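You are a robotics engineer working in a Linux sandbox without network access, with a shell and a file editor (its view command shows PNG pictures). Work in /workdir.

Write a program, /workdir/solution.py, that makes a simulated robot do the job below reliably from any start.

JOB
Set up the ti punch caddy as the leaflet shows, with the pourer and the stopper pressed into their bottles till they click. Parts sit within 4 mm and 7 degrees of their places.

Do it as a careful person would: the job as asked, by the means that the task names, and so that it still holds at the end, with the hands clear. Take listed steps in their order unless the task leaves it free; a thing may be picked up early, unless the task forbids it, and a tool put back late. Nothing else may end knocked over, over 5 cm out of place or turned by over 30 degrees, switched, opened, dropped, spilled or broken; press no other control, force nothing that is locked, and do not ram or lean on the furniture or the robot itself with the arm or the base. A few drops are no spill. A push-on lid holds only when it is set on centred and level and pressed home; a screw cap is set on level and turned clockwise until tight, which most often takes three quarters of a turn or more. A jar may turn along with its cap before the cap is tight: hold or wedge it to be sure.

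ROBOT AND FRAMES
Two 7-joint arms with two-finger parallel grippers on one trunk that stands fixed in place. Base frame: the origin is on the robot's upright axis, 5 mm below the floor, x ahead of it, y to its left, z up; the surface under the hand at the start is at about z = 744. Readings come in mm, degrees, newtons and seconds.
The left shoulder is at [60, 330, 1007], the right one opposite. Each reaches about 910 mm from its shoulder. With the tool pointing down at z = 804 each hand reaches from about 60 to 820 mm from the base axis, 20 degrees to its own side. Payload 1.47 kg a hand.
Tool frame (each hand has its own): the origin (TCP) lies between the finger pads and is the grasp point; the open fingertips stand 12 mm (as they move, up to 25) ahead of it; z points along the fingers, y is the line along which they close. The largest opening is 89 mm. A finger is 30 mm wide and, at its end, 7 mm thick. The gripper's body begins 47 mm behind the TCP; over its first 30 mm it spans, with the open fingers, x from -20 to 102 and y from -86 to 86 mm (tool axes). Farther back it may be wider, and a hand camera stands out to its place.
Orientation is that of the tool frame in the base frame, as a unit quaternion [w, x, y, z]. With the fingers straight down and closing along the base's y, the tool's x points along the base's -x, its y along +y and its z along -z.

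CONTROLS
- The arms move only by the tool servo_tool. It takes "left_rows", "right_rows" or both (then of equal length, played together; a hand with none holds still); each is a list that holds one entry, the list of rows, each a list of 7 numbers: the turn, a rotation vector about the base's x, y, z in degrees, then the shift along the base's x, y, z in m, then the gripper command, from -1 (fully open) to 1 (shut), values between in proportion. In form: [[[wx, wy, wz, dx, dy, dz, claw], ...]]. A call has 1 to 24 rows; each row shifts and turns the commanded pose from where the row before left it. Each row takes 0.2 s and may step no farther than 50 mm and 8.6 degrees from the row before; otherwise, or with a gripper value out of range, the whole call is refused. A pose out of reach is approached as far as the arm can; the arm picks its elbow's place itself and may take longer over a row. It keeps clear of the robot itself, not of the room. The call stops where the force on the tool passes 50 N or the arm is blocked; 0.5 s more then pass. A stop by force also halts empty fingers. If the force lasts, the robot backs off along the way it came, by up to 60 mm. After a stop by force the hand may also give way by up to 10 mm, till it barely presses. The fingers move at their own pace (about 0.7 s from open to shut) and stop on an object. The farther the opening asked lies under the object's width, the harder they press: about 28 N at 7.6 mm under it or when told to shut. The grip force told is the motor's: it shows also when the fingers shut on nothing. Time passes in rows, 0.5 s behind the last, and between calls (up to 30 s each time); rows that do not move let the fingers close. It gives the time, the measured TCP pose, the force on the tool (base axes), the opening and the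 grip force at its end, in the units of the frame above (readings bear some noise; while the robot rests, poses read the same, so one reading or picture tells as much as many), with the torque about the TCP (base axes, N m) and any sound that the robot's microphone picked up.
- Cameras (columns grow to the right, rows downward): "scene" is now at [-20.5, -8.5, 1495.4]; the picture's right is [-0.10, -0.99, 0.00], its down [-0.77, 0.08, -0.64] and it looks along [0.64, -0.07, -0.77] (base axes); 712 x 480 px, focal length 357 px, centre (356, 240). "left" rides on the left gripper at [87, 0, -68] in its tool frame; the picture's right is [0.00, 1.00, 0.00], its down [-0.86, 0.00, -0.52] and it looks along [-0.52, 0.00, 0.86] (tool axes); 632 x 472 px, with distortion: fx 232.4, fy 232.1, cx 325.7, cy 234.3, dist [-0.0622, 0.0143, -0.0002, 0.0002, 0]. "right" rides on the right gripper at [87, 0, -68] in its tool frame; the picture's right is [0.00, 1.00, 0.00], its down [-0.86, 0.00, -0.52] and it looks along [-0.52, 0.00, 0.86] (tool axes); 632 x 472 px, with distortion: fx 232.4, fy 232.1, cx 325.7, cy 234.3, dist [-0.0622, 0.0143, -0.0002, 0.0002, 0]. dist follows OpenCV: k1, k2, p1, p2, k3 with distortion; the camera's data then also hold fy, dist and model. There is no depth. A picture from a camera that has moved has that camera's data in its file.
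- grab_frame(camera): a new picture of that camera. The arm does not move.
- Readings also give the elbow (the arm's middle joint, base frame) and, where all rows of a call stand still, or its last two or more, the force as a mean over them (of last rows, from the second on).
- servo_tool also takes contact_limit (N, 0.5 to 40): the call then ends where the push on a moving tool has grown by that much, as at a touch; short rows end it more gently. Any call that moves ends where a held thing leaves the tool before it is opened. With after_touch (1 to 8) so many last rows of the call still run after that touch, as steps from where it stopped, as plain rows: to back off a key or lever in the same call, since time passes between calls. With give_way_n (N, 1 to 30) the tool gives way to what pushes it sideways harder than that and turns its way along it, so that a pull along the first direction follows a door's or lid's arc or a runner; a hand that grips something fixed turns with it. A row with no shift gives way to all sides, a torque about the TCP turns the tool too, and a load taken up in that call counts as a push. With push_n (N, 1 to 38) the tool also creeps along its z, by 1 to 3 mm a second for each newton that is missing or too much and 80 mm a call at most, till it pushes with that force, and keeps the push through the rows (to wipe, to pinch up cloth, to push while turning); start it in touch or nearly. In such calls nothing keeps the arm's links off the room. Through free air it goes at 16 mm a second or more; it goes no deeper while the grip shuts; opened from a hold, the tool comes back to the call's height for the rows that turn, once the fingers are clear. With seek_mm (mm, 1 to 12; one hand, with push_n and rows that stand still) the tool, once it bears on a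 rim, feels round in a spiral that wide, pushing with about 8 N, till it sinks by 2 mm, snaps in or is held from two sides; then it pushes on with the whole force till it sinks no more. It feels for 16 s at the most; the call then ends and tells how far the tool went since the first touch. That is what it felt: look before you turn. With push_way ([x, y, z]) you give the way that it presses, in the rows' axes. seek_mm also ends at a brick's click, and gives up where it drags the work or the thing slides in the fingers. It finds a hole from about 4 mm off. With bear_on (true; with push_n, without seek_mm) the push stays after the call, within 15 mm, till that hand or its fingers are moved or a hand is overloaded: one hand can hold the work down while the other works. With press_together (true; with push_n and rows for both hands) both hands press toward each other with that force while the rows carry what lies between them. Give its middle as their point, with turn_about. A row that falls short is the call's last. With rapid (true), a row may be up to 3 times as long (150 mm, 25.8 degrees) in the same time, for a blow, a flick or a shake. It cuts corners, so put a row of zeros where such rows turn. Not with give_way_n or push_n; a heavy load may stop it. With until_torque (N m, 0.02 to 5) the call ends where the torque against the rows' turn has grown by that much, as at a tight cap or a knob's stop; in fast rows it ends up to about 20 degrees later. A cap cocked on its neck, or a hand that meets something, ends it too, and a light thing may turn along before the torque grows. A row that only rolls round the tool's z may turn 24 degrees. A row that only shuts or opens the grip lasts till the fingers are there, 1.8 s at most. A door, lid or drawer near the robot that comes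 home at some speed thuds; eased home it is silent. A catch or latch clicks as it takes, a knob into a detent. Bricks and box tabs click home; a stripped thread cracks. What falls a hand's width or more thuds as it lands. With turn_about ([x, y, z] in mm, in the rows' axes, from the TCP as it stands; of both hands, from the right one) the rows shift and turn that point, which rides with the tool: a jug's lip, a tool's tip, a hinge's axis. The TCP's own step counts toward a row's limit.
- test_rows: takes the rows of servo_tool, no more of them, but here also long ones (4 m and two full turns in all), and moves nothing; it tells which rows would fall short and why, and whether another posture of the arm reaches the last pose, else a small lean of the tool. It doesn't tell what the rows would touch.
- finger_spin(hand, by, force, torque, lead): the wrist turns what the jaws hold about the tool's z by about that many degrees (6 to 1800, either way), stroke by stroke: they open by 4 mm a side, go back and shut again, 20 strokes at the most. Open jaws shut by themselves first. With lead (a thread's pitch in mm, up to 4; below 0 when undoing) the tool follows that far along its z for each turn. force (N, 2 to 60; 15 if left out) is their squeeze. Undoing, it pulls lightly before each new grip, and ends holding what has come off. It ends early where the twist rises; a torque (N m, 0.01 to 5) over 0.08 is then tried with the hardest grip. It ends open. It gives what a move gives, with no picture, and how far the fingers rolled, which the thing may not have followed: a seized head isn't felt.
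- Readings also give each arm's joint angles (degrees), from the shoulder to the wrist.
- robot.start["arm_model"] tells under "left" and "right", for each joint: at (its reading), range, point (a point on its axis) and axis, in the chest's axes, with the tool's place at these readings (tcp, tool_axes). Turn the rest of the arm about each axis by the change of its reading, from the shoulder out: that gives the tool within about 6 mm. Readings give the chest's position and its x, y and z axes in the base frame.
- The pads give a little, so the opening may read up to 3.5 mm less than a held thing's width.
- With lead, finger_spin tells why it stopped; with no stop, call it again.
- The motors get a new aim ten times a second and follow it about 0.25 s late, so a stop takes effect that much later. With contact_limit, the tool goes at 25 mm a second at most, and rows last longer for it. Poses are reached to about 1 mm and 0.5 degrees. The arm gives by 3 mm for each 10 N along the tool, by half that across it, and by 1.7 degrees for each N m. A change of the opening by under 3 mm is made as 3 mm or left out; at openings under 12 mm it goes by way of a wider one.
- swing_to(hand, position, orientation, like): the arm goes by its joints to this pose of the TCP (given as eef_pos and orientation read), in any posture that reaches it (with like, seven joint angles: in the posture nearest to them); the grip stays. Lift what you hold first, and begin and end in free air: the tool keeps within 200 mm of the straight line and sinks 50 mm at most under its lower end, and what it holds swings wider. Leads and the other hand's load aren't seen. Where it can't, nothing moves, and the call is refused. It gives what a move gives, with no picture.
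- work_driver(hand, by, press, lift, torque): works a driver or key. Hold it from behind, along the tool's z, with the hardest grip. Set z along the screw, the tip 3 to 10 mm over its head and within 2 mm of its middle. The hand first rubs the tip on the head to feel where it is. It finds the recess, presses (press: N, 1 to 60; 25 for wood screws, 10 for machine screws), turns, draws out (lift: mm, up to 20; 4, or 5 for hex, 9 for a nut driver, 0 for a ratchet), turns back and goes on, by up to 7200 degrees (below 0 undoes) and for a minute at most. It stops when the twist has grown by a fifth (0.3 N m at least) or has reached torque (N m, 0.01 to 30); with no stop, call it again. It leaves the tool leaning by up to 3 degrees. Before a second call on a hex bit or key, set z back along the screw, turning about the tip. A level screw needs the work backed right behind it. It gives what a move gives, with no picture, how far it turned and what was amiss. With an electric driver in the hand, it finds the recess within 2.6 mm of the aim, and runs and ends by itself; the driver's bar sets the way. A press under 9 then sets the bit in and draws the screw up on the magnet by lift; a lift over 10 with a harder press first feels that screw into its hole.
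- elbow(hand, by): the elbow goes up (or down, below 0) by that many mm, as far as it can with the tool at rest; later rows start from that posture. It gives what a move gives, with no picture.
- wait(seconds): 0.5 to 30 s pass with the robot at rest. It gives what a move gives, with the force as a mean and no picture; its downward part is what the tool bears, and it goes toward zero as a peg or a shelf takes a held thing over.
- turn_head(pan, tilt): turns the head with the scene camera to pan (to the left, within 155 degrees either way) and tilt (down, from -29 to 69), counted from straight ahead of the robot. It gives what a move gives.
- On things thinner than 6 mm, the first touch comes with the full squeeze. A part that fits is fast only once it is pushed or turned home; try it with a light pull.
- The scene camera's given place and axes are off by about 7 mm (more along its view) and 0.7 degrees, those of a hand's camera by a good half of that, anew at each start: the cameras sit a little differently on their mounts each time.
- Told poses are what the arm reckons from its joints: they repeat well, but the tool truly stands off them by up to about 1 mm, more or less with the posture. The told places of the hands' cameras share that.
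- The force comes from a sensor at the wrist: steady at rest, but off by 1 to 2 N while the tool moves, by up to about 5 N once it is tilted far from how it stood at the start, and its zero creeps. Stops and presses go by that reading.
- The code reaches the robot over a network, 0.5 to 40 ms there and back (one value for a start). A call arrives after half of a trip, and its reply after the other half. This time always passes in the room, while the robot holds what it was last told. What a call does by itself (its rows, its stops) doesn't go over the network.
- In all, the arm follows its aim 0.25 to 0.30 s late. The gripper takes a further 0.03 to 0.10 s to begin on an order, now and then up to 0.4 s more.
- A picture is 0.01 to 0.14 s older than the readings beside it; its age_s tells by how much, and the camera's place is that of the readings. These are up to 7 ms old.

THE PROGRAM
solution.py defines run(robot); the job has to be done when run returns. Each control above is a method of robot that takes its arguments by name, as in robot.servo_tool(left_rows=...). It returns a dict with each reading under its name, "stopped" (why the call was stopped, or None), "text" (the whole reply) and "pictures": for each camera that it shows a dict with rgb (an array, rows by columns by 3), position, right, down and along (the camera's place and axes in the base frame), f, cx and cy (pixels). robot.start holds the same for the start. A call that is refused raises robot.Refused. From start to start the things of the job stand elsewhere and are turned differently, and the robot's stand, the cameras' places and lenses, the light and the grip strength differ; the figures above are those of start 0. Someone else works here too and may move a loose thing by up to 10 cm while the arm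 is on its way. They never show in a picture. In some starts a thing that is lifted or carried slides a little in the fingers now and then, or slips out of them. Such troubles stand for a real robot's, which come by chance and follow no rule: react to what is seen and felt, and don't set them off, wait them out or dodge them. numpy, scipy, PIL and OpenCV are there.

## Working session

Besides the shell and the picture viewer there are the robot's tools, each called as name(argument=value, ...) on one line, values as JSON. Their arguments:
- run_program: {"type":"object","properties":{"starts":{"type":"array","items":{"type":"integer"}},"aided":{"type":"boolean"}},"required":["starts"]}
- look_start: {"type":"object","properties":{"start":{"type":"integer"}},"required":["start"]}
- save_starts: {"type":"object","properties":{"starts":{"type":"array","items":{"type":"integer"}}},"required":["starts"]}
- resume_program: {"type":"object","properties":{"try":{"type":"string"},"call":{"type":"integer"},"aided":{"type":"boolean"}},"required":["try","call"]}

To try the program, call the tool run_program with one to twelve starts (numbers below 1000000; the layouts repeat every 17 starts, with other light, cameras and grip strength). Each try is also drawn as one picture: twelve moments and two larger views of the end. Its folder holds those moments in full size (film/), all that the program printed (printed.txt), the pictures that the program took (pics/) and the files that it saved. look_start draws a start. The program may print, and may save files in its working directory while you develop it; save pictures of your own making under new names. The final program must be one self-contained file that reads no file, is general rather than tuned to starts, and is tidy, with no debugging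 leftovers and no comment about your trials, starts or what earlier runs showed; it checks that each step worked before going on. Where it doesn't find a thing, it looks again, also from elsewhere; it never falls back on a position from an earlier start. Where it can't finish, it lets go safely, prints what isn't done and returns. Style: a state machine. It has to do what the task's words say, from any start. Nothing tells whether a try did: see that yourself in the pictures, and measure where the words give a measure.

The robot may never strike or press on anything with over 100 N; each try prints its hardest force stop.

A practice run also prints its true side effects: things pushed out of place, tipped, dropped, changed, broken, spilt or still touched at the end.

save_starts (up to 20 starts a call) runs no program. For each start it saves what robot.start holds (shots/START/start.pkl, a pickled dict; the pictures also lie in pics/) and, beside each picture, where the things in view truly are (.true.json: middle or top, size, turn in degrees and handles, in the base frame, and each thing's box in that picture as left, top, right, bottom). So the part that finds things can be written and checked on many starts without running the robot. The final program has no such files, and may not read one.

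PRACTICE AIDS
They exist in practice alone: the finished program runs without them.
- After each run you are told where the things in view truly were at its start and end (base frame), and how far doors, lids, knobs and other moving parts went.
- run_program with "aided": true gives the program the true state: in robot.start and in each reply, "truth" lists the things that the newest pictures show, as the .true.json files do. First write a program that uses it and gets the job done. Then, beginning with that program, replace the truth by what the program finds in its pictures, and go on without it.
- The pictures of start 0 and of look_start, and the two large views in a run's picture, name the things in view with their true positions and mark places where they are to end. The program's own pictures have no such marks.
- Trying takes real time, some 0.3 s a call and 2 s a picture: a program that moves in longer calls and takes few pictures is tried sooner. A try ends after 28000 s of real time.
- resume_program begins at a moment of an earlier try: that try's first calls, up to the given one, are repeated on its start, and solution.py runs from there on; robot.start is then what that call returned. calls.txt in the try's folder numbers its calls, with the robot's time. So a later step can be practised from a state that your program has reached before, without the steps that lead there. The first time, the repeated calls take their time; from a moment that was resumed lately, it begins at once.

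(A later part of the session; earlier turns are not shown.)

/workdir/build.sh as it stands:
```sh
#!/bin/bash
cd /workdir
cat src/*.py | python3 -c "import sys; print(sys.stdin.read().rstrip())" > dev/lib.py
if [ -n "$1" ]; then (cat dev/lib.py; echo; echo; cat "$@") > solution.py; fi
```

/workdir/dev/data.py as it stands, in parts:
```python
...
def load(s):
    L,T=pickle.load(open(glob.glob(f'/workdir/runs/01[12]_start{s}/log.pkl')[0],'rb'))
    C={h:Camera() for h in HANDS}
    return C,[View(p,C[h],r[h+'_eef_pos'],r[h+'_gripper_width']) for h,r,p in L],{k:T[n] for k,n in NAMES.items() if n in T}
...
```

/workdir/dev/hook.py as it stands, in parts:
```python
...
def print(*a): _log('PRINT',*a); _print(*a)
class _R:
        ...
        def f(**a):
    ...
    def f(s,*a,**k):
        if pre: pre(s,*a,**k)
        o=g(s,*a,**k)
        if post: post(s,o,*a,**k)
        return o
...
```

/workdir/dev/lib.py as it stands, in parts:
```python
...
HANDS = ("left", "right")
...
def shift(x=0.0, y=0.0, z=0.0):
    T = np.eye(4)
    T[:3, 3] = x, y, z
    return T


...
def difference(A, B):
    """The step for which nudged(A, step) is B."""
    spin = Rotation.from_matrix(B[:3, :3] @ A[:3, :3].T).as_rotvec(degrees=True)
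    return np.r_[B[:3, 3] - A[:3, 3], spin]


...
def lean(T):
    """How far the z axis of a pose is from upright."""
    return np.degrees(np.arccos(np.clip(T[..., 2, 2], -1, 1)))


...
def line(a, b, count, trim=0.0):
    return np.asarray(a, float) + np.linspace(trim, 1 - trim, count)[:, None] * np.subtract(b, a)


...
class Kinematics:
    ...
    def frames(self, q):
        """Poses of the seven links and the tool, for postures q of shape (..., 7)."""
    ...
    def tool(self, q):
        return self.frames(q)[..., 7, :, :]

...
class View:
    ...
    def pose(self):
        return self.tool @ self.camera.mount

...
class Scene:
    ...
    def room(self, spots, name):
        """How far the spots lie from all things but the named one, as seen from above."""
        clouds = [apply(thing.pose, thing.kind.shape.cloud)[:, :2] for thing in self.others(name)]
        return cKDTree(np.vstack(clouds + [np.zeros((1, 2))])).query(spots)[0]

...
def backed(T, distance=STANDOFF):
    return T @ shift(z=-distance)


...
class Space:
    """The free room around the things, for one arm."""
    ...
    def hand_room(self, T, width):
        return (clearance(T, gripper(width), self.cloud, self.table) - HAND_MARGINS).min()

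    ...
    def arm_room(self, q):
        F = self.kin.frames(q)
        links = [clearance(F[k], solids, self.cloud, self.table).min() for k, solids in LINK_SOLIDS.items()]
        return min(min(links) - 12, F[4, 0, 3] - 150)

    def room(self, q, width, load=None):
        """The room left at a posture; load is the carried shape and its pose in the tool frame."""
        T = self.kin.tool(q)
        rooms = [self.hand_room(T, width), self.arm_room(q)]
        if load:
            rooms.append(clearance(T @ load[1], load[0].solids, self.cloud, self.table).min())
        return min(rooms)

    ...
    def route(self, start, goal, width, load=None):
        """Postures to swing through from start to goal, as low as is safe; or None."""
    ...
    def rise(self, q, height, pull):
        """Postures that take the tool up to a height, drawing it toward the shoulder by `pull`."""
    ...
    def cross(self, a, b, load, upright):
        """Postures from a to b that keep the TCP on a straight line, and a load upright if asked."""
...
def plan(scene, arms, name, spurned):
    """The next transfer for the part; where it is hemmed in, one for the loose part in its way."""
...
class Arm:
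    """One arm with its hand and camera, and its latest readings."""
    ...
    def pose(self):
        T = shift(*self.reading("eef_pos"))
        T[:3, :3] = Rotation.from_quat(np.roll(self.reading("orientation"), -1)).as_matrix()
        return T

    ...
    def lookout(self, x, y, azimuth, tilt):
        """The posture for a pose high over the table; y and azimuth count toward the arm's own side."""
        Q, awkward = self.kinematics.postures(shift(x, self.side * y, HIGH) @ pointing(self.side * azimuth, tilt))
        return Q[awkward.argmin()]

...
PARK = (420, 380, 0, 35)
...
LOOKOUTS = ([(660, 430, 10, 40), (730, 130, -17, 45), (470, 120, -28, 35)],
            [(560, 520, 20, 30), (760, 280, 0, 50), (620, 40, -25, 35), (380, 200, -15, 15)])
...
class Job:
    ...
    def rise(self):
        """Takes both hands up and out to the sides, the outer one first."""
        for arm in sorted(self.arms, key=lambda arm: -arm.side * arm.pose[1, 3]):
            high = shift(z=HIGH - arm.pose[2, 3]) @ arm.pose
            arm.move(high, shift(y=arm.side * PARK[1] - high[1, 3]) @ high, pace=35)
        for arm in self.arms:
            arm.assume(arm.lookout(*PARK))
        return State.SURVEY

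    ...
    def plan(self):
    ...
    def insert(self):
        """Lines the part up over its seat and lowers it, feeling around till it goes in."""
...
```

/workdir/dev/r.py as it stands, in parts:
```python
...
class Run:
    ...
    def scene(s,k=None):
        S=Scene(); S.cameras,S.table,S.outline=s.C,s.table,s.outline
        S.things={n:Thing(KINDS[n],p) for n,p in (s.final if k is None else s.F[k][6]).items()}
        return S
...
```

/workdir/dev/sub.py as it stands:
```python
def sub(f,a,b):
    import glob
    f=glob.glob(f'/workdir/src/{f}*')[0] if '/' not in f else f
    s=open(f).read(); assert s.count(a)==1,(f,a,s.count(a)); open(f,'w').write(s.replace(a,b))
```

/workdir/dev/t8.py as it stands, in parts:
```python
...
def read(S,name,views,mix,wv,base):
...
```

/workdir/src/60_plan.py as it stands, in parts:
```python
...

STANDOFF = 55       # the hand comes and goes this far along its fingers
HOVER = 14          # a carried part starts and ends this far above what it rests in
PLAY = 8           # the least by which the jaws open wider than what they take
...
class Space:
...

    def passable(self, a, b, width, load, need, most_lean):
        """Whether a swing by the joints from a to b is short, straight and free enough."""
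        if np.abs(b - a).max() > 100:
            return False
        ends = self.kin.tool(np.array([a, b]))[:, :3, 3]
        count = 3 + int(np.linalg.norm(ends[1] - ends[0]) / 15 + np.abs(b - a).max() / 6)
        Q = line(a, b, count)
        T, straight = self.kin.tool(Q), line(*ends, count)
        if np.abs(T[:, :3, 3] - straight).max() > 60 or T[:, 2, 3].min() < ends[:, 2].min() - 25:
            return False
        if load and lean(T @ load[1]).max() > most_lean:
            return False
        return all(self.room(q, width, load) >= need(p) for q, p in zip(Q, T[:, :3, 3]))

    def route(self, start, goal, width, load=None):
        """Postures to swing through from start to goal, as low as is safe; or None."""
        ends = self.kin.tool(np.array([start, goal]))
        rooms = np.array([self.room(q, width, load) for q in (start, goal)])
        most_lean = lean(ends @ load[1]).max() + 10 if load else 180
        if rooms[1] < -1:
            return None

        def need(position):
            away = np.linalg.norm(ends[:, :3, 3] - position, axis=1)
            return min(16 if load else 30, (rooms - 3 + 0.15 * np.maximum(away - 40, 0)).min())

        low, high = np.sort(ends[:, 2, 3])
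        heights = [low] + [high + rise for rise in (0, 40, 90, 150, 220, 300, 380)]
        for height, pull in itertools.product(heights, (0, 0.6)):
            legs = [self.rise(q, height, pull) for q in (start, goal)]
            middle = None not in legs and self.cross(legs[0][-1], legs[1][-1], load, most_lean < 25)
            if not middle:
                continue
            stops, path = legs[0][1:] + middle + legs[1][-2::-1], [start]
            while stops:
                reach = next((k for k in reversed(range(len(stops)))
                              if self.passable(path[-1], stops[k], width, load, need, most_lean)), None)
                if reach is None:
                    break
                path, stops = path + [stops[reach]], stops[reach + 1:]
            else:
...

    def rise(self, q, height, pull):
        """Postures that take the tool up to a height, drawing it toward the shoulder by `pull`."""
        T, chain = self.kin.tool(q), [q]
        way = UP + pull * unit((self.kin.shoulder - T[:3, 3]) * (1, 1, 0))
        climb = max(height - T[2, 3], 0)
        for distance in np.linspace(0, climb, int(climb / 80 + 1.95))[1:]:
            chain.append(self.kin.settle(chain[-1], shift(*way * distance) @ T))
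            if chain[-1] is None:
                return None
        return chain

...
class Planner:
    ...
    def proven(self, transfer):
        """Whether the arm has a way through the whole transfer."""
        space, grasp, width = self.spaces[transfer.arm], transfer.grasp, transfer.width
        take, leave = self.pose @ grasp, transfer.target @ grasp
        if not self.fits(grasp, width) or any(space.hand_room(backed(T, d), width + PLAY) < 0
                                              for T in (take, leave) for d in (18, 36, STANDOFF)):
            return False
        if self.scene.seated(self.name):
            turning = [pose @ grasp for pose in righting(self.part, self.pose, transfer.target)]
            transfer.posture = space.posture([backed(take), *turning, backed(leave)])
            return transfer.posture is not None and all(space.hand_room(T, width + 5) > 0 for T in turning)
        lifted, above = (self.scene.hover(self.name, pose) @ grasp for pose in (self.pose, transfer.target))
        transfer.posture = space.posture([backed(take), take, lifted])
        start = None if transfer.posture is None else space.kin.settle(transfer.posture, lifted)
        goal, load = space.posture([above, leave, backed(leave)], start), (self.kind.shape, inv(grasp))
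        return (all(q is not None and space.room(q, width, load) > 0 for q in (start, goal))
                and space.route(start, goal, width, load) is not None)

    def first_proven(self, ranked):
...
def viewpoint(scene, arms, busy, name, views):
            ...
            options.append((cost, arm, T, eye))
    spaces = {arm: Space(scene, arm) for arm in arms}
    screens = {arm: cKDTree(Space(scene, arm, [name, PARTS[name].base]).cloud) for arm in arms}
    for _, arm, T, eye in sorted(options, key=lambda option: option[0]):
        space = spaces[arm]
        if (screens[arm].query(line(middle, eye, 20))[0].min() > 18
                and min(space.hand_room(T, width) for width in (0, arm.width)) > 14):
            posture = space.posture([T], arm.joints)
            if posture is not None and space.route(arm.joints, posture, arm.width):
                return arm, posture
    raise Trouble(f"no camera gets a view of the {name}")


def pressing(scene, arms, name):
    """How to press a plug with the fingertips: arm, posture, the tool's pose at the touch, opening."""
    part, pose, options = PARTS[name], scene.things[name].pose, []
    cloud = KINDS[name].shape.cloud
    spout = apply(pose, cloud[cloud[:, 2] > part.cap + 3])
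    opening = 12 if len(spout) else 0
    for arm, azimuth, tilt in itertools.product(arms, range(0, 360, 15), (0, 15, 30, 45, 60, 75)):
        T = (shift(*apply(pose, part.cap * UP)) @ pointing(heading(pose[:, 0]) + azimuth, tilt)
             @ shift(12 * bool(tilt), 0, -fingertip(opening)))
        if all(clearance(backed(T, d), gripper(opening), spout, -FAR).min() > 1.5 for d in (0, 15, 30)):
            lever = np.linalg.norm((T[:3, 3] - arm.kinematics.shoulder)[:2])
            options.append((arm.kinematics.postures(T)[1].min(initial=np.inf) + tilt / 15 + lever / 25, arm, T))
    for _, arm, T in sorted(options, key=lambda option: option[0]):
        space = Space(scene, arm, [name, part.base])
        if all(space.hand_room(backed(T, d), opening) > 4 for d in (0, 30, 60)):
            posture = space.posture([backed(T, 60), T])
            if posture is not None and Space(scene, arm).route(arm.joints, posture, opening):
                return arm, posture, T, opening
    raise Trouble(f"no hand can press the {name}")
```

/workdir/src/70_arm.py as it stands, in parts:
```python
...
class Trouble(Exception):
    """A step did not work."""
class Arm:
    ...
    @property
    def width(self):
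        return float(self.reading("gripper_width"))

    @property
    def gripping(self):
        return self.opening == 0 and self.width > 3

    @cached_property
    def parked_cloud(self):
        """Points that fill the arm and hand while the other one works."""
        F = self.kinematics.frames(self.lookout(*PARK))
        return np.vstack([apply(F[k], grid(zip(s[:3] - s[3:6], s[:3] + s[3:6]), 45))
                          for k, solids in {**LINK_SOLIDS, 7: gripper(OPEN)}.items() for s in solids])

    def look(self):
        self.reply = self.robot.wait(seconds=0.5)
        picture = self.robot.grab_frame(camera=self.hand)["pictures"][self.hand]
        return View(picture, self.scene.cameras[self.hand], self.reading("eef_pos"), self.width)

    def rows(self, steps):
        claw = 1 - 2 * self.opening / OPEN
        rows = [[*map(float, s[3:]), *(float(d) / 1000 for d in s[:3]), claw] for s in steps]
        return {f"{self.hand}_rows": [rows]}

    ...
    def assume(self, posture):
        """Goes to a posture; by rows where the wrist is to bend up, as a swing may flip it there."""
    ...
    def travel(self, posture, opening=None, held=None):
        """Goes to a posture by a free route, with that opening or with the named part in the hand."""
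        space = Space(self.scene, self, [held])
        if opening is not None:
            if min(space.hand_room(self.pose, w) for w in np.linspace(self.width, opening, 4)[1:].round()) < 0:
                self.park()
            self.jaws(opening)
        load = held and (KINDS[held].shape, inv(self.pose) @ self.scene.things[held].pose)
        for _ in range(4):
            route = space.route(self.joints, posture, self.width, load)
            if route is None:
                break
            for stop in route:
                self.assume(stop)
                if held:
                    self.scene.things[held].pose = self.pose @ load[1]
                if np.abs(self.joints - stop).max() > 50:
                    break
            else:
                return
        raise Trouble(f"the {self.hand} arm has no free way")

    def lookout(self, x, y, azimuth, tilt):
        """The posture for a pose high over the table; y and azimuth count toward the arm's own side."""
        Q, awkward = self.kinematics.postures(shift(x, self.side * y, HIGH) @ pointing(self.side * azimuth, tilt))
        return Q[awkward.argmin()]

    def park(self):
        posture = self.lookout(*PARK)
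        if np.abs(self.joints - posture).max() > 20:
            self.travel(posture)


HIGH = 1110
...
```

run_program(starts=[0,1,2,3,6,7], aided=true)

```text
start 0: the program ran to its end; ended at 816 s after 652 calls; force stops 0; side effects: none; picture: runs/024_start0/film.png
truly, at the start (base frame, mm): punch caddy middle [635.0, 257.0, 763.0], turned -82.0 degrees; small rum bottle middle [726.0, 35.0, 829.0], turned 84.0 degrees; small syrup bottle middle [743.0, -349.0, 807.0], turned 85.0 degrees; serving lime middle [459.0, -286.0, 756.0], turned 174.0 degrees; small punch glass middle [426.0, 87.0, 779.0], turned -135.0 degrees; forked swizzle stick middle [633.0, -396.0, 753.0], turned 77.0 degrees; rum pourer middle [632.0, -189.0, 756.0], turned 176.0 degrees; syrup stopper middle [787.0, -282.0, 756.0], turned -145.0 degrees; drying block middle [703.0, -119.0, 759.0], turned -119.0 degrees
truly, at the end (base frame, mm): punch caddy middle [632.0, 256.0, 763.0], turned -83.0 degrees; small rum bottle middle [617.0, 377.0, 843.0], turned -83.0 degrees; small syrup bottle middle [626.0, 304.0, 825.0], turned -82.0 degrees; serving lime middle [635.0, 235.0, 789.0], turned 44.0 degrees; small punch glass middle [643.0, 167.0, 803.0], turned -123.0 degrees; forked swizzle stick middle [650.0, 114.0, 849.0], turned -8.0 degrees; rum pourer middle [617.0, 378.0, 950.0], turned -83.0 degrees; syrup stopper middle [626.0, 304.0, 887.0], turned -166.0 degrees
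carry: the right arm has no free way
insert: the stick has shifted in the grip
The caddy is set up.
time 816 calls 652 pics 108 cpu 65

start 1: the program ran to its end; ended at 618 s after 507 calls; force stops 0; side effects: none; picture: runs/024_start1/film.png
truly, at the start (base frame, mm): punch caddy middle [746.0, 390.0, 759.0], turned 100.0 degrees; small rum bottle middle [412.0, 433.0, 825.0], turned 120.0 degrees; small syrup bottle middle [911.0, 149.0, 803.0], turned -131.0 degrees; serving lime middle [551.0, 130.0, 752.0], turned 6.0 degrees; small punch glass middle [403.0, 329.0, 775.0], turned 4.0 degrees; forked swizzle stick middle [715.0, 141.0, 749.0], turned -12.0 degrees; rum pourer middle [492.0, 577.0, 753.0], turned -132.0 degrees; syrup stopper middle [631.0, 365.0, 752.0], turned -122.0 degrees; drying block middle [524.0, 293.0, 755.0], turned -82.0 degrees
truly, at the end (base frame, mm): punch caddy middle [746.0, 390.0, 759.0], turned 100.0 degrees; small rum bottle middle [766.0, 270.0, 839.0], turned 100.0 degrees; small syrup bottle middle [754.0, 343.0, 821.0], turned 102.0 degrees; serving lime middle [743.0, 410.0, 785.0], turned 142.0 degrees; small punch glass middle [729.0, 479.0, 799.0], turned 20.0 degrees; forked swizzle stick middle [720.0, 534.0, 845.0], turned -47.0 degrees; rum pourer middle [766.0, 270.0, 946.0], turned 103.0 degrees; syrup stopper middle [754.0, 343.0, 883.0], turned 133.0 degrees; drying block middle [524.0, 293.0, 755.0], turned -82.0 degrees
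inspect: the syrup does not show in its seat
The caddy is set up.
time 618 calls 507 pics 90 cpu 53

start 2: the program ran to its end; ended at 672 s after 553 calls; force stops 0; side effects: none; picture: runs/024_start2/film.png
truly, at the start (base frame, mm): punch caddy middle [754.0, 233.0, 749.0], turned -107.0 degrees; small rum bottle middle [716.0, 467.0, 815.0], turned -29.0 degrees; small syrup bottle middle [782.0, -97.0, 793.0], turned -103.0 degrees; serving lime middle [674.0, -85.0, 742.0], turned 31.0 degrees; small punch glass middle [586.0, 500.0, 765.0], turned -148.0 degrees; forked swizzle stick middle [567.0, 55.0, 739.0], turned -39.0 degrees; rum pourer middle [630.0, 60.0, 743.0], turned -58.0 degrees; syrup stopper middle [519.0, 64.0, 742.0], turned -88.0 degrees; drying block middle [588.0, 210.0, 745.0], turned -80.0 degrees
truly, at the end (base frame, mm): punch caddy middle [753.0, 233.0, 749.0], turned -107.0 degrees; small rum bottle middle [789.0, 349.0, 829.0], turned -106.0 degrees; small syrup bottle middle [767.0, 279.0, 811.0], turned -107.0 degrees; serving lime middle [747.0, 214.0, 775.0], turned 130.0 degrees; small punch glass middle [725.0, 147.0, 789.0], turned -178.0 degrees; forked swizzle stick middle [712.0, 96.0, 835.0], turned -36.0 degrees; rum pourer middle [789.0, 350.0, 936.0], turned -104.0 degrees; syrup stopper middle [767.0, 279.0, 873.0], turned -162.0 degrees; drying block middle [588.0, 210.0, 745.0], turned -80.0 degrees
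lift: the syrup has left the grip
survey: the left arm did not arrive (stopped (left hand): the held thing left the tool; the commanded pose is now the measured one)
inspect: the left arm has no free way
The caddy is set up.
time 672 calls 553 pics 93 cpu 47

start 3: the program ran to its end; ended at 673 s after 542 calls; force stops 0; side effects: none; picture: runs/024_start3/film.png
truly, at the start (base frame, mm): punch caddy middle [675.0, 57.0, 760.0], turned -94.0 degrees; small rum bottle middle [705.0, 321.0, 826.0], turned 154.0 degrees; small syrup bottle middle [509.0, -133.0, 804.0], turned -99.0 degrees; serving lime middle [614.0, -255.0, 754.0], turned 93.0 degrees; small punch glass middle [522.0, 252.0, 777.0], turned 145.0 degrees; forked swizzle stick middle [407.0, 151.0, 751.0], turned 11.0 degrees; rum pourer middle [755.0, -120.0, 754.0], turned 40.0 degrees; syrup stopper middle [587.0, -61.0, 753.0], turned 77.0 degrees; drying block middle [543.0, 70.0, 756.0], turned -87.0 degrees
truly, at the end (base frame, mm): punch caddy middle [675.0, 57.0, 760.0], turned -94.0 degrees; small rum bottle middle [684.0, 178.0, 840.0], turned -93.0 degrees; small syrup bottle middle [679.0, 104.0, 822.0], turned -91.0 degrees; serving lime middle [673.0, 36.0, 787.0], turned 153.0 degrees; small punch glass middle [668.0, -33.0, 801.0], turned 132.0 degrees; forked swizzle stick middle [666.0, -88.0, 846.0], turned 123.0 degrees; rum pourer middle [684.0, 179.0, 947.0], turned -93.0 degrees; syrup stopper middle [679.0, 104.0, 884.0], turned 158.0 degrees
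inspect: the right arm has no free way
reach: the left arm has no free way
The caddy is set up.
time 673 calls 542 pics 93 cpu 55

start 6: the program ran to its end; ended at 528 s after 402 calls; force stops 0; side effects: none; picture: runs/024_start6/film.png
truly, at the start (base frame, mm): punch caddy middle [637.0, 8.0, 762.0], turned -90.0 degrees; small rum bottle middle [770.0, 56.0, 828.0], turned -57.0 degrees; small syrup bottle middle [641.0, -301.0, 805.0], turned -129.0 degrees; serving lime middle [719.0, -318.0, 755.0], turned -92.0 degrees; small punch glass middle [756.0, 297.0, 778.0], turned 176.0 degrees; forked swizzle stick middle [756.0, -170.0, 751.0], turned -70.0 degrees; rum pourer middle [454.0, -74.0, 755.0], turned -123.0 degrees; syrup stopper middle [471.0, -178.0, 755.0], turned 143.0 degrees; drying block middle [543.0, 0.0, 758.0], turned -89.0 degrees
truly, at the end (base frame, mm): punch caddy middle [637.0, 8.0, 762.0], turned -90.0 degrees; small rum bottle middle [638.0, 130.0, 842.0], turned -89.0 degrees; small syrup bottle middle [638.0, 56.0, 823.0], turned -88.0 degrees; serving lime middle [637.0, -14.0, 788.0], turned 168.0 degrees; small punch glass middle [637.0, -80.0, 802.0], turned 143.0 degrees; forked swizzle stick middle [640.0, -136.0, 847.0], turned 55.0 degrees; rum pourer middle [638.0, 131.0, 948.0], turned -89.0 degrees; syrup stopper middle [638.0, 56.0, 885.0], turned -166.0 degrees
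The caddy is set up.
time 528 calls 402 pics 64 cpu 37

start 7: the program ran to its end; ended at 141 s after 109 calls; force stops 0; side effects: none; picture: runs/024_start7/film.png
truly, at the start (base frame, mm): punch caddy middle [724.0, 57.0, 749.0], turned -85.0 degrees; small rum bottle middle [735.0, 280.0, 815.0], turned -27.0 degrees; small syrup bottle middle [620.0, -136.0, 793.0], turned -23.0 degrees; serving lime middle [742.0, -210.0, 743.0], turned 7.0 degrees; small punch glass middle [552.0, 323.0, 766.0], turned 144.0 degrees; forked swizzle stick middle [458.0, -76.0, 739.0], turned 125.0 degrees; rum pourer middle [603.0, -89.0, 743.0], turned 91.0 degrees; syrup stopper middle [581.0, 242.0, 742.0], turned 178.0 degrees; drying block middle [604.0, 32.0, 745.0], turned -95.0 degrees
truly, at the end (base frame, mm): punch caddy middle [724.0, 57.0, 749.0], turned -85.0 degrees; small rum bottle middle [712.0, 177.0, 829.0], turned -84.0 degrees; small syrup bottle middle [620.0, -136.0, 793.0], turned -23.0 degrees; serving lime middle [742.0, -210.0, 743.0], turned 7.0 degrees; small punch glass middle [552.0, 323.0, 766.0], turned 144.0 degrees; forked swizzle stick middle [458.0, -76.0, 739.0], turned 125.0 degrees; rum pourer middle [712.0, 178.0, 938.0], turned -165.0 degrees; syrup stopper middle [581.0, 242.0, 742.0], turned 178.0 degrees; drying block middle [604.0, 32.0, 745.0], turned -95.0 degrees; leaflet middle [930.0, -63.0, 863.0], turned -96.0 degrees
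inspect: the right arm has no free way
survey: the right arm has no free way
survey: the right arm has no free way
survey: the right arm has no free way
survey: the right arm has no free way
survey: the right arm has no free way
survey: the right arm has no free way
survey: the right arm has no free way
survey: the right arm has no free way
survey: the right arm has no free way
survey: the right arm has no free way
survey: the right arm has no free way
survey: the right arm has no free way
survey: the right arm has no free way
survey: the right arm has no free way
survey: the right arm has no free way
finish: the right arm has no free way
finish: the right arm has no free way
finish: the right arm has no free way
finish: the right arm has no free way
Not done: the pourer is not set; the syrup is not set; the stopper is not set; the lime is not set; the glass is not set; the stick is not set.
time 141 calls 109 pics 22 cpu 23
```

```bash
cd /workdir && for s in 7 0 2 3; do echo "== $s"; ./L $s . 99999 | grep -v " fit " | grep -m2 -B9 "has no free way" | cut -c1-150 | head -22; done
```

```text
== 7
[98 131s] servo r [0. 0. 0.] p [703.4 165.8 929.4] f [0.1 0.1 -0.5] w 41.2 
[99 132s] servo r [ -8.3 -12.6 -0.7] p [694.5 153.4 929.5] f [-0.1 0.1 -0.4] w 41.2 
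[100 133s] servo r [-24.2 -32.2 0.3] p [670.6 122.1 929.9] f [0.1 0.2 -0.5] w 41.2 
[100 133s] INSPECT pourer
[103 134s] test every row is in reach
[104 137s] servo r [-7.4 27.8 -9.6] p [663.9 149.4 919.5] f [-0.1 -0.2 -0.2] w 41.2 
[105 138s] swing r 1.0 p [658.5 163.5 915.5] f [-0.1 -0.1 -0.4] w 41.2 
[106 139s] swing r 2.0 p [654.8 178.1 910.9] f [0.0 -0.1 -0.5] w 41.2 
[107 140s] swing r 1.0 p [650.7 192.1 905.9] f [0.2 0.0 -0.6] w 41.2 
[109 141s] PRINT inspect: the right arm has no free way
[109 141s] RECOVER pourer
[109 141s] SURVEY pourer
[109 141s] PRINT survey: the right arm has no free way
== 0
[403 528s] servo r [ 0.1 0.4 -10.2] p [645.7 95.7 941.3] f [0.1 0.1 -0.2] w 7.0 
[404 528s] test every row is in reach
[405 529s] servo r [ 0.2 -1.4 40.6] p [645.5 94.3 981.7] f [0.2 -0.4 0.6] w 7.0 
[406 529s] test every row is in reach
[407 530s] servo r [-0.1 0.3 -0. ] p [645.5 94.8 981.4] f [0.3 0.4 0.6] w 7.0 
[408 530s] test every row is in reach
[409 531s] servo r [-0.2 0.6 -0.1] p [645.4 95.1 981.2] f [0.0 0.1 0.1] w 7.0 
[410 531s] test every row is in reach
[411 534s] servo r [ -0. 0.4 -40.5] p [645.4 95.6 940.4] f [0.1 -0.2 -0.1] w 7.0 
[411 534s] PRINT carry: the right arm has no free way
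== 2
[257 309s] servo l [ 0. -0. -98.9] p [691.1 203.0 818.9] f [0.3 -0.3 0.1] w 38.1 
[258 309s] test every row is in reach
[259 311s] servo l [-0.2 0.7 40. ] p [690.0 202.6 858.0] f [0.3 -0.1 0.2] w 38.1 
[260 311s] test every row is in reach
[261 313s] servo l [ 0.2 -0.7 -40. ] p [691.4 202.1 818.1] f [0.5 -0.2 0.4] w 38.1 
[262 313s] test every row is in reach
[263 315s] servo l [-0. 0.1 40. ] p [691.0 203.0 857.8] f [0.4 -0.2 0.3] w 38.1 
[264 315s] test every row is in reach
[265 317s] servo l [ 0. -0.1 -40. ] p [690.7 202.0 818.5] f [0.4 -0.1 0.3] w 38.1 
[265 317s] PRINT inspect: the left arm has no free way
== 3
[218 281s] servo r [ 14.1 9.2 -28.6] p [610.4 20.1 817.6] f [1.1 0.4 -2.9] w 38.1 
[219 281s] test every row is in reach
[220 284s] servo r [ 0.2 -0. 40. ] p [610.8 19.7 858.4] f [1.0 0.6 -3.1] w 38.1 
[221 284s] test every row is in reach
[222 286s] servo r [-0.1 0. -0. ] p [610.1 19.2 857.2] f [1.2 0.4 -3.6] w 38.1 
[223 286s] test every row is in reach
[224 288s] servo r [ -0.2 -0.5 -20.8] p [610.1 19.0 836.9] f [0.9 0.7 -3.5] w 38.1 
[225 288s] test every row is in reach
[226 290s] servo r [ 0.1 0.2 -9.6] p [610.7 19.2 827.4] f [1.1 0.5 -3.0] w 38.1 
[226 290s] PRINT inspect: the right arm has no free way
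--
[415 526s] servo r [-10.3 -2.9 39.4] p [652.8 -37.2 893.6] f [-0.2 0.5 -1.4] w 71.9 
[415 526s] INSPECT glass
[417 527s] CHOOSE glass
[417 527s] PLAN stick
[417 527s] plan stick left cost 0.6 w 7 11/-12 > -22/75 [505.6 169.5 745.7] [664.8 -87.5 748.7]
[417 527s] REACH stick
[418 530s] swing r 0.0 p [478.5 -293.6 1055.6] f [0.0 0.4 -2.1] w 71.9 
[419 531s] swing r 1.0 p [419.9 -379.9 1110.0] f [-0.1 0.6 -2.2] w 71.9 
[420 532s] servo l [0. 0. 0.] p [420.0 379.5 1109.5] f [-0.1 -0.6 -0.5] w 22.9 
[420 532s] PRINT reach: the left arm has no free way
```

```bash
cd /workdir/dev && cat > fake.py <<'EOF'
from r import *
import lib
np.set_printoptions(precision=1,suppress=True,linewidth=200)
class Rob:
    Refused=RuntimeError
    def __init__(s,st): s.start=st
def arms_for(S,replies=None):
    st=pickle.load(open('/workdir/shots/0/start.pkl','rb'))
    A=[Arm(Rob(st),h,S) for h in HANDS]; A[0].other,A[1].other=A[::-1]
    for i,a in enumerate(A):
        if replies: a.reply=replies[i]
        else: setq(a,a.lookout(*PARK))
    return A
def setq(a,q,w=None):
    T=a.kinematics.tool(q); a.reply=dict(a.reply); h=a.hand
    a.reply[h+'_joint angles']=q; a.reply[h+'_eef_pos']=T[:3,3]; a.reply[h+'_orientation']=np.roll(Rotation.from_matrix(T[:3,:3]).as_quat(),1)
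    if w is not None: a.reply[h+'_gripper_width']=w
EOF
cat > q1.py <<'EOF'
from fake import *
R=Run('024_start7'); S=R.scene(); A=arms_for(S,R.replies); a=A[1]; sp=Space(S,a)
print(a.joints,a.pose, sp.hand_room(a.pose,a.width),sp.arm_room(a.joints))
for d in (0,10,20,40,60,100,150):
    print(d,[round(sp.hand_room(T,a.width),1) for T in (shift(z=d)@a.pose,backed(a.pose,d))],[None if c is None else c[-1] for c in [sp.rise(a.joints,a.pose[2,3]+d,p) for p in (0,.6)]])
EOF
python3 q1.py; cd ..; ./L 7 . 9999 | grep -E "plan|\] [A-Z]+ " | cut -c1-150 | head -40 | tr '\n' '|'
```

```text
[ 63.1  55.7 -21.2  64.8 -54.1  42.9  98.6] [[  0.5  -0.1   0.9 650.5]
 [ -0.1  -1.   -0.1 192.2]
 [  0.9  -0.   -0.5 905.9]
 [  0.    0.    0.    1. ]] 24.214834670428168 33.0
0 [np.float64(24.2), np.float64(24.2)] [array([ 63.1,  55.7, -21.2,  64.8, -54.1,  42.9,  98.6]), array([ 63.1,  55.7, -21.2,  64.8, -54.1,  42.9,  98.6])]
10 [np.float64(23.5), np.float64(31.6)] [array([ 63. ,  54.8, -21. ,  64.8, -53.8,  43.4,  97.6]), array([ 63.8,  53.4, -21.4,  67.3, -54.6,  42.8,  98.8])]
20 [np.float64(23.4), np.float64(39.8)] [array([ 63. ,  54. , -20.8,  64.7, -53.5,  43.9,  96.6]), array([ 64.4,  51.2, -21.7,  69.6, -55. ,  42.8,  98.8])]
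40 [np.float64(30.0), np.float64(40.0)] [array([ 62.8,  52.4, -20.3,  64.3, -52.8,  45. ,  94.6]), array([ 65.6,  46.9, -22.1,  73.8, -55.8,  43. ,  98.8])]
60 [np.float64(35.2), np.float64(40.0)] [array([ 62.6,  51.1, -19.8,  63.6, -52. ,  46.2,  92.5]), array([ 66.8,  42.9, -22.5,  77.4, -56.4,  43.4,  98.4])]
100 [np.float64(40.0), np.float64(40.0)] [array([ 62. ,  48.9, -18.8,  61.2, -50.3,  48.9,  88. ]), array([ 68.9,  35.2, -23. ,  83.3, -57.4,  45. ,  97.1])]
150 [np.float64(40.0), np.float64(27.3)] [array([ 61.1,  47.4, -17.5,  56.2, -47.8,  53. ,  82.1]), array([ 71.3,  26.3, -23.3,  88.8, -58.1,  48.1,  94.6])]
[0 0s] RISE None|[4 12s] SURVEY None|[28 33s] CHOOSE None|[28 33s] PLAN rum|[28 33s] plan rum left cost 0.1 w 24.6 15/0 > -42/0 [736.1 281.1 731.4] [714.7 178.9 745.3]|[28 33s] REACH rum|[33 49s] GRASP rum|[36 54s] LIFT rum|[39 56s] CARRY rum|[41 59s] INSERT rum|[45 64s] RELEASE rum|[48 68s] INSPECT rum|[57 77s] CHOOSE rum|[57 77s] PLAN pourer|[57 77s] plan pourer right cost 11.7 w 13.8 2/15 > 0/15 [583.7 -87.2 744. ] [ 695. -360. 744.]|[57 77s] REACH pourer|[63 88s] GRASP pourer|[66 93s] LIFT pourer|[69 96s] CARRY pourer|[71 99s] LAY pourer|[75 104s] RELEASE pourer|[80 108s] PLAN pourer|[80 108s] plan pourer right cost 4.6 w 25.6 0/0 > 52/90 [ 695.1 -359. 744. ] [712.2 177.4 915.2]|[80 108s] REACH pourer|[84 112s] GRASP pourer|[87 116s] LIFT pourer|[90 119s] CARRY pourer|[93 125s] INSERT pourer|[97 130s] RELEASE pourer|[100 133s] INSPECT pourer|[109 141s] PRINT inspect: the right arm has no free way|[109 141s] RECOVER pourer|[109 141s] SURVEY pourer|[109 141s] PRINT survey: the right arm has no free way|[109 141s] RECOVER pourer|[109 141s] SURVEY pourer|[109 141s] PRINT survey: the right arm has no free way|[109 141s] RECOVER pourer|[109 141s] SURVEY pourer|[109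 141s] PRINT survey: the right arm has no free way|
```

```bash
cd /workdir/dev && cat > q1.py <<'EOF'
from fake import *
R=Run('024_start7'); S=R.scene(); A=arms_for(S,R.replies); a=A[1]; sp=Space(S,a)
g=a.lookout(*PARK); print(g, sp.room(g,a.width), sp.route(a.joints,g,a.width))
for l in LOOKOUTS[0]+LOOKOUTS[1]:
    g=a.lookout(*l); print(l,g, sp.room(g,a.width), sp.route(a.joints,g,a.width) is not None)
g=a.lookout(*PARK)
for h in (1110,1200):
  legs=[sp.rise(q,h,0) for q in (a.joints,g)]; mid=sp.cross(legs[0][-1],legs[1][-1],None,False)
  for q in legs[0]+mid: print(q,a.kinematics.tool(q)[:3,3],sp.hand_room(a.kinematics.tool(q),a.width),sp.arm_room(q))
EOF
python3 q1.py
```

```text
[ -9.5 -49.5  -1.1 146.9   6.9  48.2 -13.5] 33.0 None
(660, 430, 10, 40) [ -1.4  -1.7  -7.9 112.8  -1.3  28.8   1.5] 33.0 False
(730, 130, -17, 45) [14.2 14.2  2.7 96.3 -0.7 24.5  0. ] 33.0 False
(470, 120, -28, 35) [ 27.2 -28.5  -0.2 134.7   0.8  38.8  -1.5] 33.0 True
(560, 520, 20, 30) [-21.8 -11.1   0.8 117.    0.9  44.1  -1.5] 33.0 False
(760, 280, 0, 50) [ 12.9  13.7  -9.4 100.4  -5.1  16.2   9. ] 33.0 False
(620, 40, -25, 35) [ 40.8   4.9 -13.6 102.3  -0.6  38.    3. ] 33.0 False
(380, 200, -15, 15) [ 23.6 -37.7  -0.1 131.   -2.4  71.9   9. ] 33.0 True
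[ 63.1  55.7 -21.2  64.8 -54.1  42.9  98.6] [650.4 192.2 906. ] 24.25752016842056 33.0
[ 62.5  50.5 -19.6  63.2 -51.7  46.7  91.6] [650.4 192.2 974. ] 38.2356626683156 -0.4786326336353852
[ 61.4  47.6 -17.9  58.  -48.6  51.8  83.8] [ 650.3  192.2 1041.9] 40.0 -2.041229627006029
[ 59.8  48.2 -16.1  46.8 -44.7  58.7  74.8] [ 650.4  192.2 1110. ] 40.0 8.381840133820418
[ 57.8  22.7 -12.8  79.4 -41.8  59.4  71.9] [ 604.3   77.8 1110. ] 40.0 33.0
[ 43.3   1.2  -3.3 103.4 -36.1  56.3  63.5] [ 558.3  -36.7 1110. ] 40.0 33.0
[ 22.1 -19.1   5.3 124.  -21.7  49.1  43.7] [ 512.2 -151.1 1110. ] 40.0 33.0
[  5.5 -37.3   5.1 139.   -4.1  46.2  14.9] [ 466.1 -265.6 1110. ] 40.0 33.0
[ -9.5 -49.5  -1.1 146.9   6.9  48.2 -13.5] [ 420. -380. 1110.] 40.0 33.0Traceback (most recent call last):
  File "/workdir/dev/q1.py", line 8, in <module>
    legs=[sp.rise(q,h,0) for q in (a.joints,g)]; mid=sp.cross(legs[0][-1],legs[1][-1],None,False)
                                                              ~~~~~~~^^^^
TypeError: 'NoneType' object is not subscriptable
```

```bash
cd /workdir/dev && grep -n "^\[417" ../runs/024_start3/log.txt | head -3 | cut -c1-80; cat > q2.py <<'EOF'
from fake import *
R=Run('024_start3'); k=max(k for k,f in enumerate(R.F) if R.V[f[2][-1]][5]<=417)
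S=R.scene(k); A=arms_for(S); t=plan(S,A,'stick',[]); a=t.arm; sp=Space(S,a); g=t.posture
print(a.hand,a.joints,g,sp.room(g,23),sp.route(a.joints,g,23))
for h in (1110,):
  legs=[sp.rise(q,h,0) for q in (g,a.joints)]; print(legs); mid=sp.cross(legs[0][-1],legs[1][-1],None,False)
  for q in legs[0]+mid: print(q,a.kinematics.tool(q)[:3,3],sp.hand_room(a.kinematics.tool(q),a.width),sp.arm_room(q))
EOF
python3 q2.py
```

```text
520:[417 527s]   fit 119 glass [68] d [-0.1 -0.1 -0.1 -0.  -0.  -0. ] met 0.84 e
521:[417 527s] CHOOSE glass
522:[417 527s] PLAN stick
left [ -9.5 -49.5  -1.1 146.9   6.9  48.2 -13.5] [-80.1  27.9 112.8 155.  -55.7  42.1 -90.9] 33.0 None
[[array([-80.1,  27.9, 112.8, 155. , -55.7,  42.1, -90.9]), array([-85.8,  39.5, 126. , 150.9, -49.6,  58.8, -94.9]), array([-86.7,  44.5, 134.6, 143.7, -43.3,  71.5, -98.1]), array([ -86. ,   45. ,  140.5,  134. ,  -38.3,   82. , -101. ]), array([ -84.7,   42.5,  144.4,  122.1,  -34.5,   91.4, -103.9])], [array([ -9.5, -49.5,  -1.1, 146.9,   6.9,  48.2, -13.5])]]
[-80.1  27.9 112.8 155.  -55.7  42.1 -90.9] [352.8 139.7 827.6] 40.0 33.0
[-85.8  39.5 126.  150.9 -49.6  58.8 -94.9] [352.8 139.7 898.2] 40.0 33.0
[-86.7  44.5 134.6 143.7 -43.3  71.5 -98.1] [352.8 139.7 968.8] 40.0 33.0
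[ -86.    45.   140.5  134.   -38.3   82.  -101. ] [ 352.8  139.7 1039.4] 40.0 33.0
[ -84.7   42.5  144.4  122.1  -34.5   91.4 -103.9] [ 352.8  139.7 1110. ] 40.0 33.0
[-77.2  31.8 130.2 107.7 -27.7 107.7 -94.1] [ 364.   179.7 1110. ] 40.0 33.0
[-77.1  21.8 120.8 101.3 -24.9 115.3 -78. ] [ 375.2  219.8 1110. ] 40.0 33.0
[-43.5 -21.3  55.8 105.1  -4.6 104.6 -82.8] [ 386.4  259.8 1110. ] 40.0 33.0
[-33.  -27.4  39.2 114.3  -3.9  92.7 -55.4] [ 397.6  299.9 1110. ] 40.0 33.0
[-21.5 -38.4  20.1 129.7   0.3  72.6 -31.5] [ 408.8  339.9 1110. ] 40.0 33.0
[ -9.5 -49.5  -1.1 146.9   6.9  48.2 -13.5] [ 420.  380. 1110.] 40.0 33.0
```

```bash
cd /workdir && cat > /tmp/e5.py <<'EOF'
import sys; sys.path.insert(0,'dev')
from sub import sub
s=open('src/60_plan.py').read()
a=s.index('    def passable('); b=s.index('    def rise(')
s=s[:a]+'''    def passable(self, a, b, width, load, need, most_lean):
        """Whether a swing by the joints from a to b is short, straight and free enough."""
        if np.abs(b - a).max() > 100:
            return False
        ends = self.kin.tool(np.array([a, b]))[:, :3, 3]
        count = 3 + int(np.linalg.norm(ends[1] - ends[0]) / 15 + np.abs(b - a).max() / 6)
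        Q = line(a, b, count)
        T, straight = self.kin.tool(Q), line(*ends, count)
        stray, sag = (140, 45) if ends[:, 2].min() > HIGH - 30 else (60, 25)
        if np.abs(T[:, :3, 3] - straight).max() > stray or T[:, 2, 3].min() < ends[:, 2].min() - sag:
            return False
        if load and lean(T @ load[1]).max() > most_lean:
            return False
        return all(self.room(q, width, load) >= need(p) for q, p in zip(Q, T[:, :3, 3]))

    def route(self, start, goal, width, load=None, margin=None):
        """Postures to swing through from start to goal, as low as keeps the margin; or None."""
        ends = self.kin.tool(np.array([start, goal]))
        rooms = np.array([self.room(q, width, load) for q in (start, goal)])
        most_lean = lean(ends @ load[1]).max() + 10 if load else 180
        margin = margin or (16 if load else 30)
        if rooms[1] < -1:
            return None

        def need(position):
            away = np.linalg.norm(ends[:, :3, 3] - position, axis=1)
            return min(margin, (rooms - 3 + 0.15 * np.maximum(away - 40, 0)).min())

        low, high = np.sort(ends[:, 2, 3])
        heights = [low] + [high + rise for rise in (0, 40, 90, 150, 220, 300, 380)]
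        for height, pull in itertools.product(heights, (0, 0.6, 1.3)):
            legs = [self.rise(q, height, pull) for q in (start, goal)]
            middle = None not in legs and self.cross(legs[0][-1], legs[1][-1], load, most_lean < 25)
            if not middle:
                continue
            stops, path = legs[0][1:] + middle + legs[1][-2::-1], [start]
            while stops:
                reach = next((k for k in reversed(range(len(stops)))
                              if self.passable(path[-1], stops[k], width, load, need, most_lean)), None)
                if reach is None:
                    break
                path, stops = path + [stops[reach]], stops[reach + 1:]
            else:
                return path[1:]
        return None

    def visitable(self, posture, width):
        """Whether the arm has a way to the posture, and from there back to where it parks."""
        return bool(self.route(self.arm.joints, posture, width, margin=10)
                    and self.route(posture, self.arm.parked, width, margin=10))

'''+s[b:]
open('src/60_plan.py','w').write(s)
sub('60','''            if posture is not None and space.route(arm.joints, posture, arm.width):''','''            if posture is not None and space.visitable(posture, arm.width):''')
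sub('60','''Space(scene, arm).route(arm.joints, posture, opening):''','''Space(scene, arm).visitable(posture, opening):''')
sub('60','''            return transfer.posture is not None and all(space.hand_room(T, width + 5) > 0 for T in turning)
''','''            return (transfer.posture is not None and all(space.hand_room(T, width + 5) > 0 for T in turning)
                    and space.visitable(transfer.posture, width + 2 * PLAY))
''')
sub('60','''                and space.route(start, goal, width, load) is not None)''','''                and space.route(start, goal, width, load) is not None
                and space.visitable(transfer.posture, width + 2 * PLAY))''')
s=open('src/70_arm.py').read()
a=s.index('        for _ in range(4):'); b=s.index('    def lookout(')
s=s[:a]+'''        for tries_left in (2, 1, 0):
            routes = (space.route(self.joints, posture, self.width, load, margin) for margin in (None, 9, 2))
            for stop in next(filter(None, routes), None) or fail(f"the {self.hand} arm has no free way"):
                self.assume(stop)
                if held:
                    self.scene.things[held].pose = self.pose @ load[1]
                if tries_left and self.astray(stop) and not np.allclose(stop, posture):
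                    break
            else:
                return

    def astray(self, posture):
        """Whether a link of the arm stands far from where the posture has it."""
        return np.ptp(self.kinematics.frames([posture, self.joints])[..., :3, 3], axis=0).max() > 120

'''+s[b:]
a=s.index('    def park(')
s=s[:a]+'''    def park(self):
        if np.abs(difference(self.pose, self.kinematics.tool(self.parked))).max() > 6 or self.astray(self.parked):
            self.travel(self.parked)


'''
s=s.replace('''            for stop in next(filter(None, routes), None) or fail(f"the {self.hand} arm has no free way"):
''','''            route = next(filter(None, routes), None)
            if route is None:
                raise Trouble(f"the {self.hand} arm has no free way")
            for stop in route:
''')
s=s.replace('''    @cached_property
    def parked_cloud(self):
        """Points that fill the arm and hand while the other one works."""
        F = self.kinematics.frames(self.lookout(*PARK))
''','''    @cached_property
    def parked(self):
        """The posture in which the arm waits while the other one works."""
        return self.lookout(*PARK)

    @cached_property
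    def parked_cloud(self):
        F = self.kinematics.frames(self.parked)
''')
open('src/70_arm.py','w').write(s)
sub('80','arm.assume(arm.lookout(*PARK))','arm.assume(arm.parked)')
sub('60','''STANDOFF = 55 ''','''HIGH = 1110         # the height from which the hands look over the table
PARK = (420, 380, 0, 35)
STANDOFF = 55 ''')
EOF
python3 /tmp/e5.py; ./build.sh; cd dev; python3 q2.py | head -1;  python3 q1.py 2>&1| head -1 | cut -c1-200; cd ..; ./T 0 "PRINT insert" 50 0 | grep -vE "fit .* met 0.[012]" | tail -22;  ./T 1 "PRINT insp" 22 0 | cut -c1-130
```

```text
left [ -9.5 -49.5  -1.1 146.9   6.9  48.2 -13.5] [-80.1  27.9 112.8 155.  -55.7  42.1 -90.9] 33.0 [array([-43.3, -19.1,  50.6,  79.2,  -6.4, 117. , -86.8]), array([-70.2,  16.7, 121.9,  72.4, -29.6, 130.5, -81. ]), array([-86.7,  44.6, 134.9, 143.3, -43.1,  72. , -98.2]), array([-80.1,  27.9, 112.8, 155. , -55.7,  42.1, -90.9])]
[ -9.5 -49.5  -1.1 146.9   6.9  48.2 -13.5] 33.0 None
[473 607s] fit 228 stick [74] d [ 1.8 2. 1.5 1. -0.9 -0.4] met 0.30 ev 0.11 E [ -3.6 -21.8 5.4] yaw 17 tilt 13/4
[473 607s] fit 229 stick [74] d [ 0.4 -4.9 1.9 -0.8 -0.1 -0.2] met 0.38 ev 0.11 E [-0.6 -4.7 8.3] yaw 18 tilt 13/4
[473 607s] fit 230 stick [74] d [ 2.1 -4.1 0.2 -0.7 -0.7 0.4] met 0.45 ev 0.19 E [ 0.3 -2.8 0.5] yaw 19 tilt 1/4
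[473 607s] fit 231 stick [74] d [ 0.3 0.7 1.2 0.3 -0.1 -0.6] met 0.37 ev 0.26 E [ -1.9 -10.4 1.7] yaw 17 tilt 14/4
[473 607s] fit 232 stick [74] d [-0.5 -2.5 -2.1 -0.9 0.3 -1.4] met 0.38 ev 0.20 E [0.6 9.5 1.3] yaw 16 tilt 13/4
[473 607s] fit 233 stick [74] d [ 5.7 0.8 -1.3 -0.2 -1.6 -0.1] met 0.31 ev 0.14 E [ 1.3 -6. -5.1] yaw 18 tilt 2/4
[473 607s] fit 234 stick [74] d [ 3.5 8.9 -2.1 2.9 -1.5 -0.7] met 0.42 ev 0.23 E [ -2.1 -13.8 -4.9] yaw 17 tilt 11/4
[473 607s] fit 235 stick [74] d [ 0.4 -2.7 -3. -1.4 -0.3 -0. ] met 0.56 ev 0.12 E [-0.1 2.8 -3.7] yaw 18 tilt 13/4
[473 607s] fit 236 stick [74] d [-1. 4.2 0.2 1.1 0. 1.1] met 0.47 ev 0.17 E [ -3.5 -10.6 -2.1] yaw 19 tilt 1/4
[473 607s] fit 237 stick [74] d [ 1.4 1.5 1.2 1.5 -0.6 -0.6] met 0.35 ev 0.14 E [ -3.6 -24.7 -0.4] yaw 17 tilt 12/4
[473 607s] fit 238 stick [74] d [ 0.2 2. -1.5 0.3 0. -0.2] met 0.37 ev 0.06 E [-0.9 -1.1 -1.3] yaw 18 tilt 14/4
[473 607s] fit 239 stick [74] d [-1.1 -1.8 -0.1 -0.5 -0.2 0. ] met 0.49 ev 0.35 E [-2.2 -2.5 -5.5] yaw 18 tilt 1/4
[473 607s] fit 240 stick [74] d [ 0.5 3.2 1. 2.1 -0.2 -0.9] met 0.33 ev 0.22 E [ -2. -12.4 -3.6] yaw 17 tilt 12/4
[473 607s] fit 241 stick [74] d [ 2.7 4. -1. 0.7 -1.3 0.9] met 0.56 ev 0.14 E [ 1.7 11.7 -4.2] yaw 19 tilt 15/4
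[473 607s] fit 242 stick [74] d [ 2.6 -2. -1. -1.1 -0.9 1.1] met 0.41 ev 0.19 E [-0.1 -4.3 6.6] yaw 19 tilt 2/4
[473 607s] fit 243 stick [74] d [ 0.7 4.1 -2. 0.8 0. 0.1] met 0.37 ev 0.22 E [ -2.2 -12. 6.1] yaw 18 tilt 13/4
[473 607s] fit 244 stick [74] d [-0.3 -3.4 -5.1 -2.3 0.1 1. ] met 0.42 ev 0.21 E [0.6 6.5 6.1] yaw 19 tilt 12/4
[473 607s] fit 245 stick [74] d [ 5.4 0.4 -3. -0.9 -1.5 -0.2] met 0.37 ev 0.17 E [ 0.7 -8. 6.3] yaw 18 tilt 2/4
[473 607s] fit 247 stick [74] d [-1.1 -6.3 -5.4 -3. 0.3 0.7] met 0.50 ev 0.16 E [-0.8 -0.8 7.7] yaw 19 tilt 11/4
[473 607s] fit 249 stick [74] d [-0.2 -1.6 1.4 -0.4 0. 0.1] met 0.31 ev 0.12 E [ -2.2 -10. 7.4] yaw 18 tilt 14/4
[473 607s] fit 250 stick [74] d [ -1.3 -12.8 -8.4 -4.9 0.7 -0.7] met 0.40 ev 0.20 E [1. 7.4 2. ] yaw 17 tilt 9/4
[473 607s] PRINT insert: the stick has shifted in the grip
[148 194s] test every row is in reach
[149 197s] servo l [-47.2 -27. 0.6] p [695.7 395.1 856.4] f [0.8 0.2 0.2] w 38.4 
[150 197s] test every row is in reach
[151 198s] servo l [-48. -26.4 -40.3] p [647.4 368.5 815.9] f [0.9 0.5 0.0] w 38.4 
[153 200s] fit 60 syrup [25 26 27] d [-0.1 0.1 -0.2 0. 0. -0. ] met 0.87 ev 0.72 E [-0.4 -0.4 -0.3] yaw -12 tilt 0/0
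[153 200s] fit 61 syrup [24] d [-0.3 0.2 0.2 -0. 0. -0. ] met 0.80 ev 0.14 E [-0.7 -0.2 -0.1] yaw -12 tilt 0/0
[153 200s] fit 62 syrup [25] d [ 0.4 -0.4 0.1 0. -0. 0. ] met 0.88 ev 0.93 E [-0.1 -0.8 -0.2] yaw -12 tilt 0/0
[153 200s] fit 63 syrup [26] d [ 0.2 0. -0.1 -0.1 0. -0. ] met 0.98 ev 0.74 E [-0.1 -0.3 -0.4] yaw -12 tilt 0/0
[153 200s] fit 64 syrup [27] d [-0.3 0.3 -0.2 0.1 -0. -0. ] met 0.86 ev 0.96 E [-0.8 -0.2 -0.6] yaw -12 tilt 0/0
[153 200s] label syrup False misturn 47.9 E [-0.4 -0.4 -0.3] yaw -9 tilt 0/0
[154 200s] test every row is in reach
[155 202s] servo l [-22.2 -1.4 52.1] p [625.3 367.2 868.8] f [0.5 0.6 -0.1] w 38.4 
[156 205s] swing l 2.0 p [656.8 372.4 868.3] f [0.8 0.5 0.5] w 38.4 
[157 206s] swing l 2.0 p [665.1 374.0 868.7] f [1.2 0.3 1.2] w 38.4 
[158 208s] swing l 0.0 p [697.2 376.6 828.7] f [1.9 0.3 1.3] w 38.4 
[160 208s] fit 65 syrup [26 27 28] d [ 0.1 -0.1 0.1 -0. -0. 0. ] met 0.89 ev 0.78 E [-0.3 -0.4 -0.2] yaw -9 tilt 0/0
[160 208s] fit 66 syrup [24] d [-0.4 0.3 0.3 -0. 0. -0. ] met 0.81 ev 0.14 E [-0.7 -0.1 0. ] yaw -9 tilt 0/0
[160 208s] fit 67 syrup [25] d [ 0.3 -0.3 0.1 0. -0. 0. ] met 0.91 ev 0.93 E [-0.1 -0.8 -0.2] yaw -9 tilt 0/0
[160 208s] fit 68 syrup [26] d [ 0.2 0.1 -0.1 -0. 0. -0. ] met 0.98 ev 0.75 E [-0.1 -0.3 -0.4] yaw -9 tilt 0/0
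[160 208s] fit 69 syrup [27] d [-0.4 0.3 -0.3 0.1 -0. 0. ] met 0.86 ev 0.96 E [-0.8 -0.2 -0.5] yaw -9 tilt 0/0
[160 208s] fit 70 syrup [28] d [ 0.4 -0.4 0.1 -0. 0. -0. ] met 0.93 ev 0.99 E [ 0.1 -0.8 -0.1] yaw -9 tilt 0/0
[160 208s] label syrup False misturn 50.9 E [-0.3 -0.4 -0.2] yaw -6 tilt 0/0
[160 208s] PRINT inspect: the syrup does not show in its seat
```

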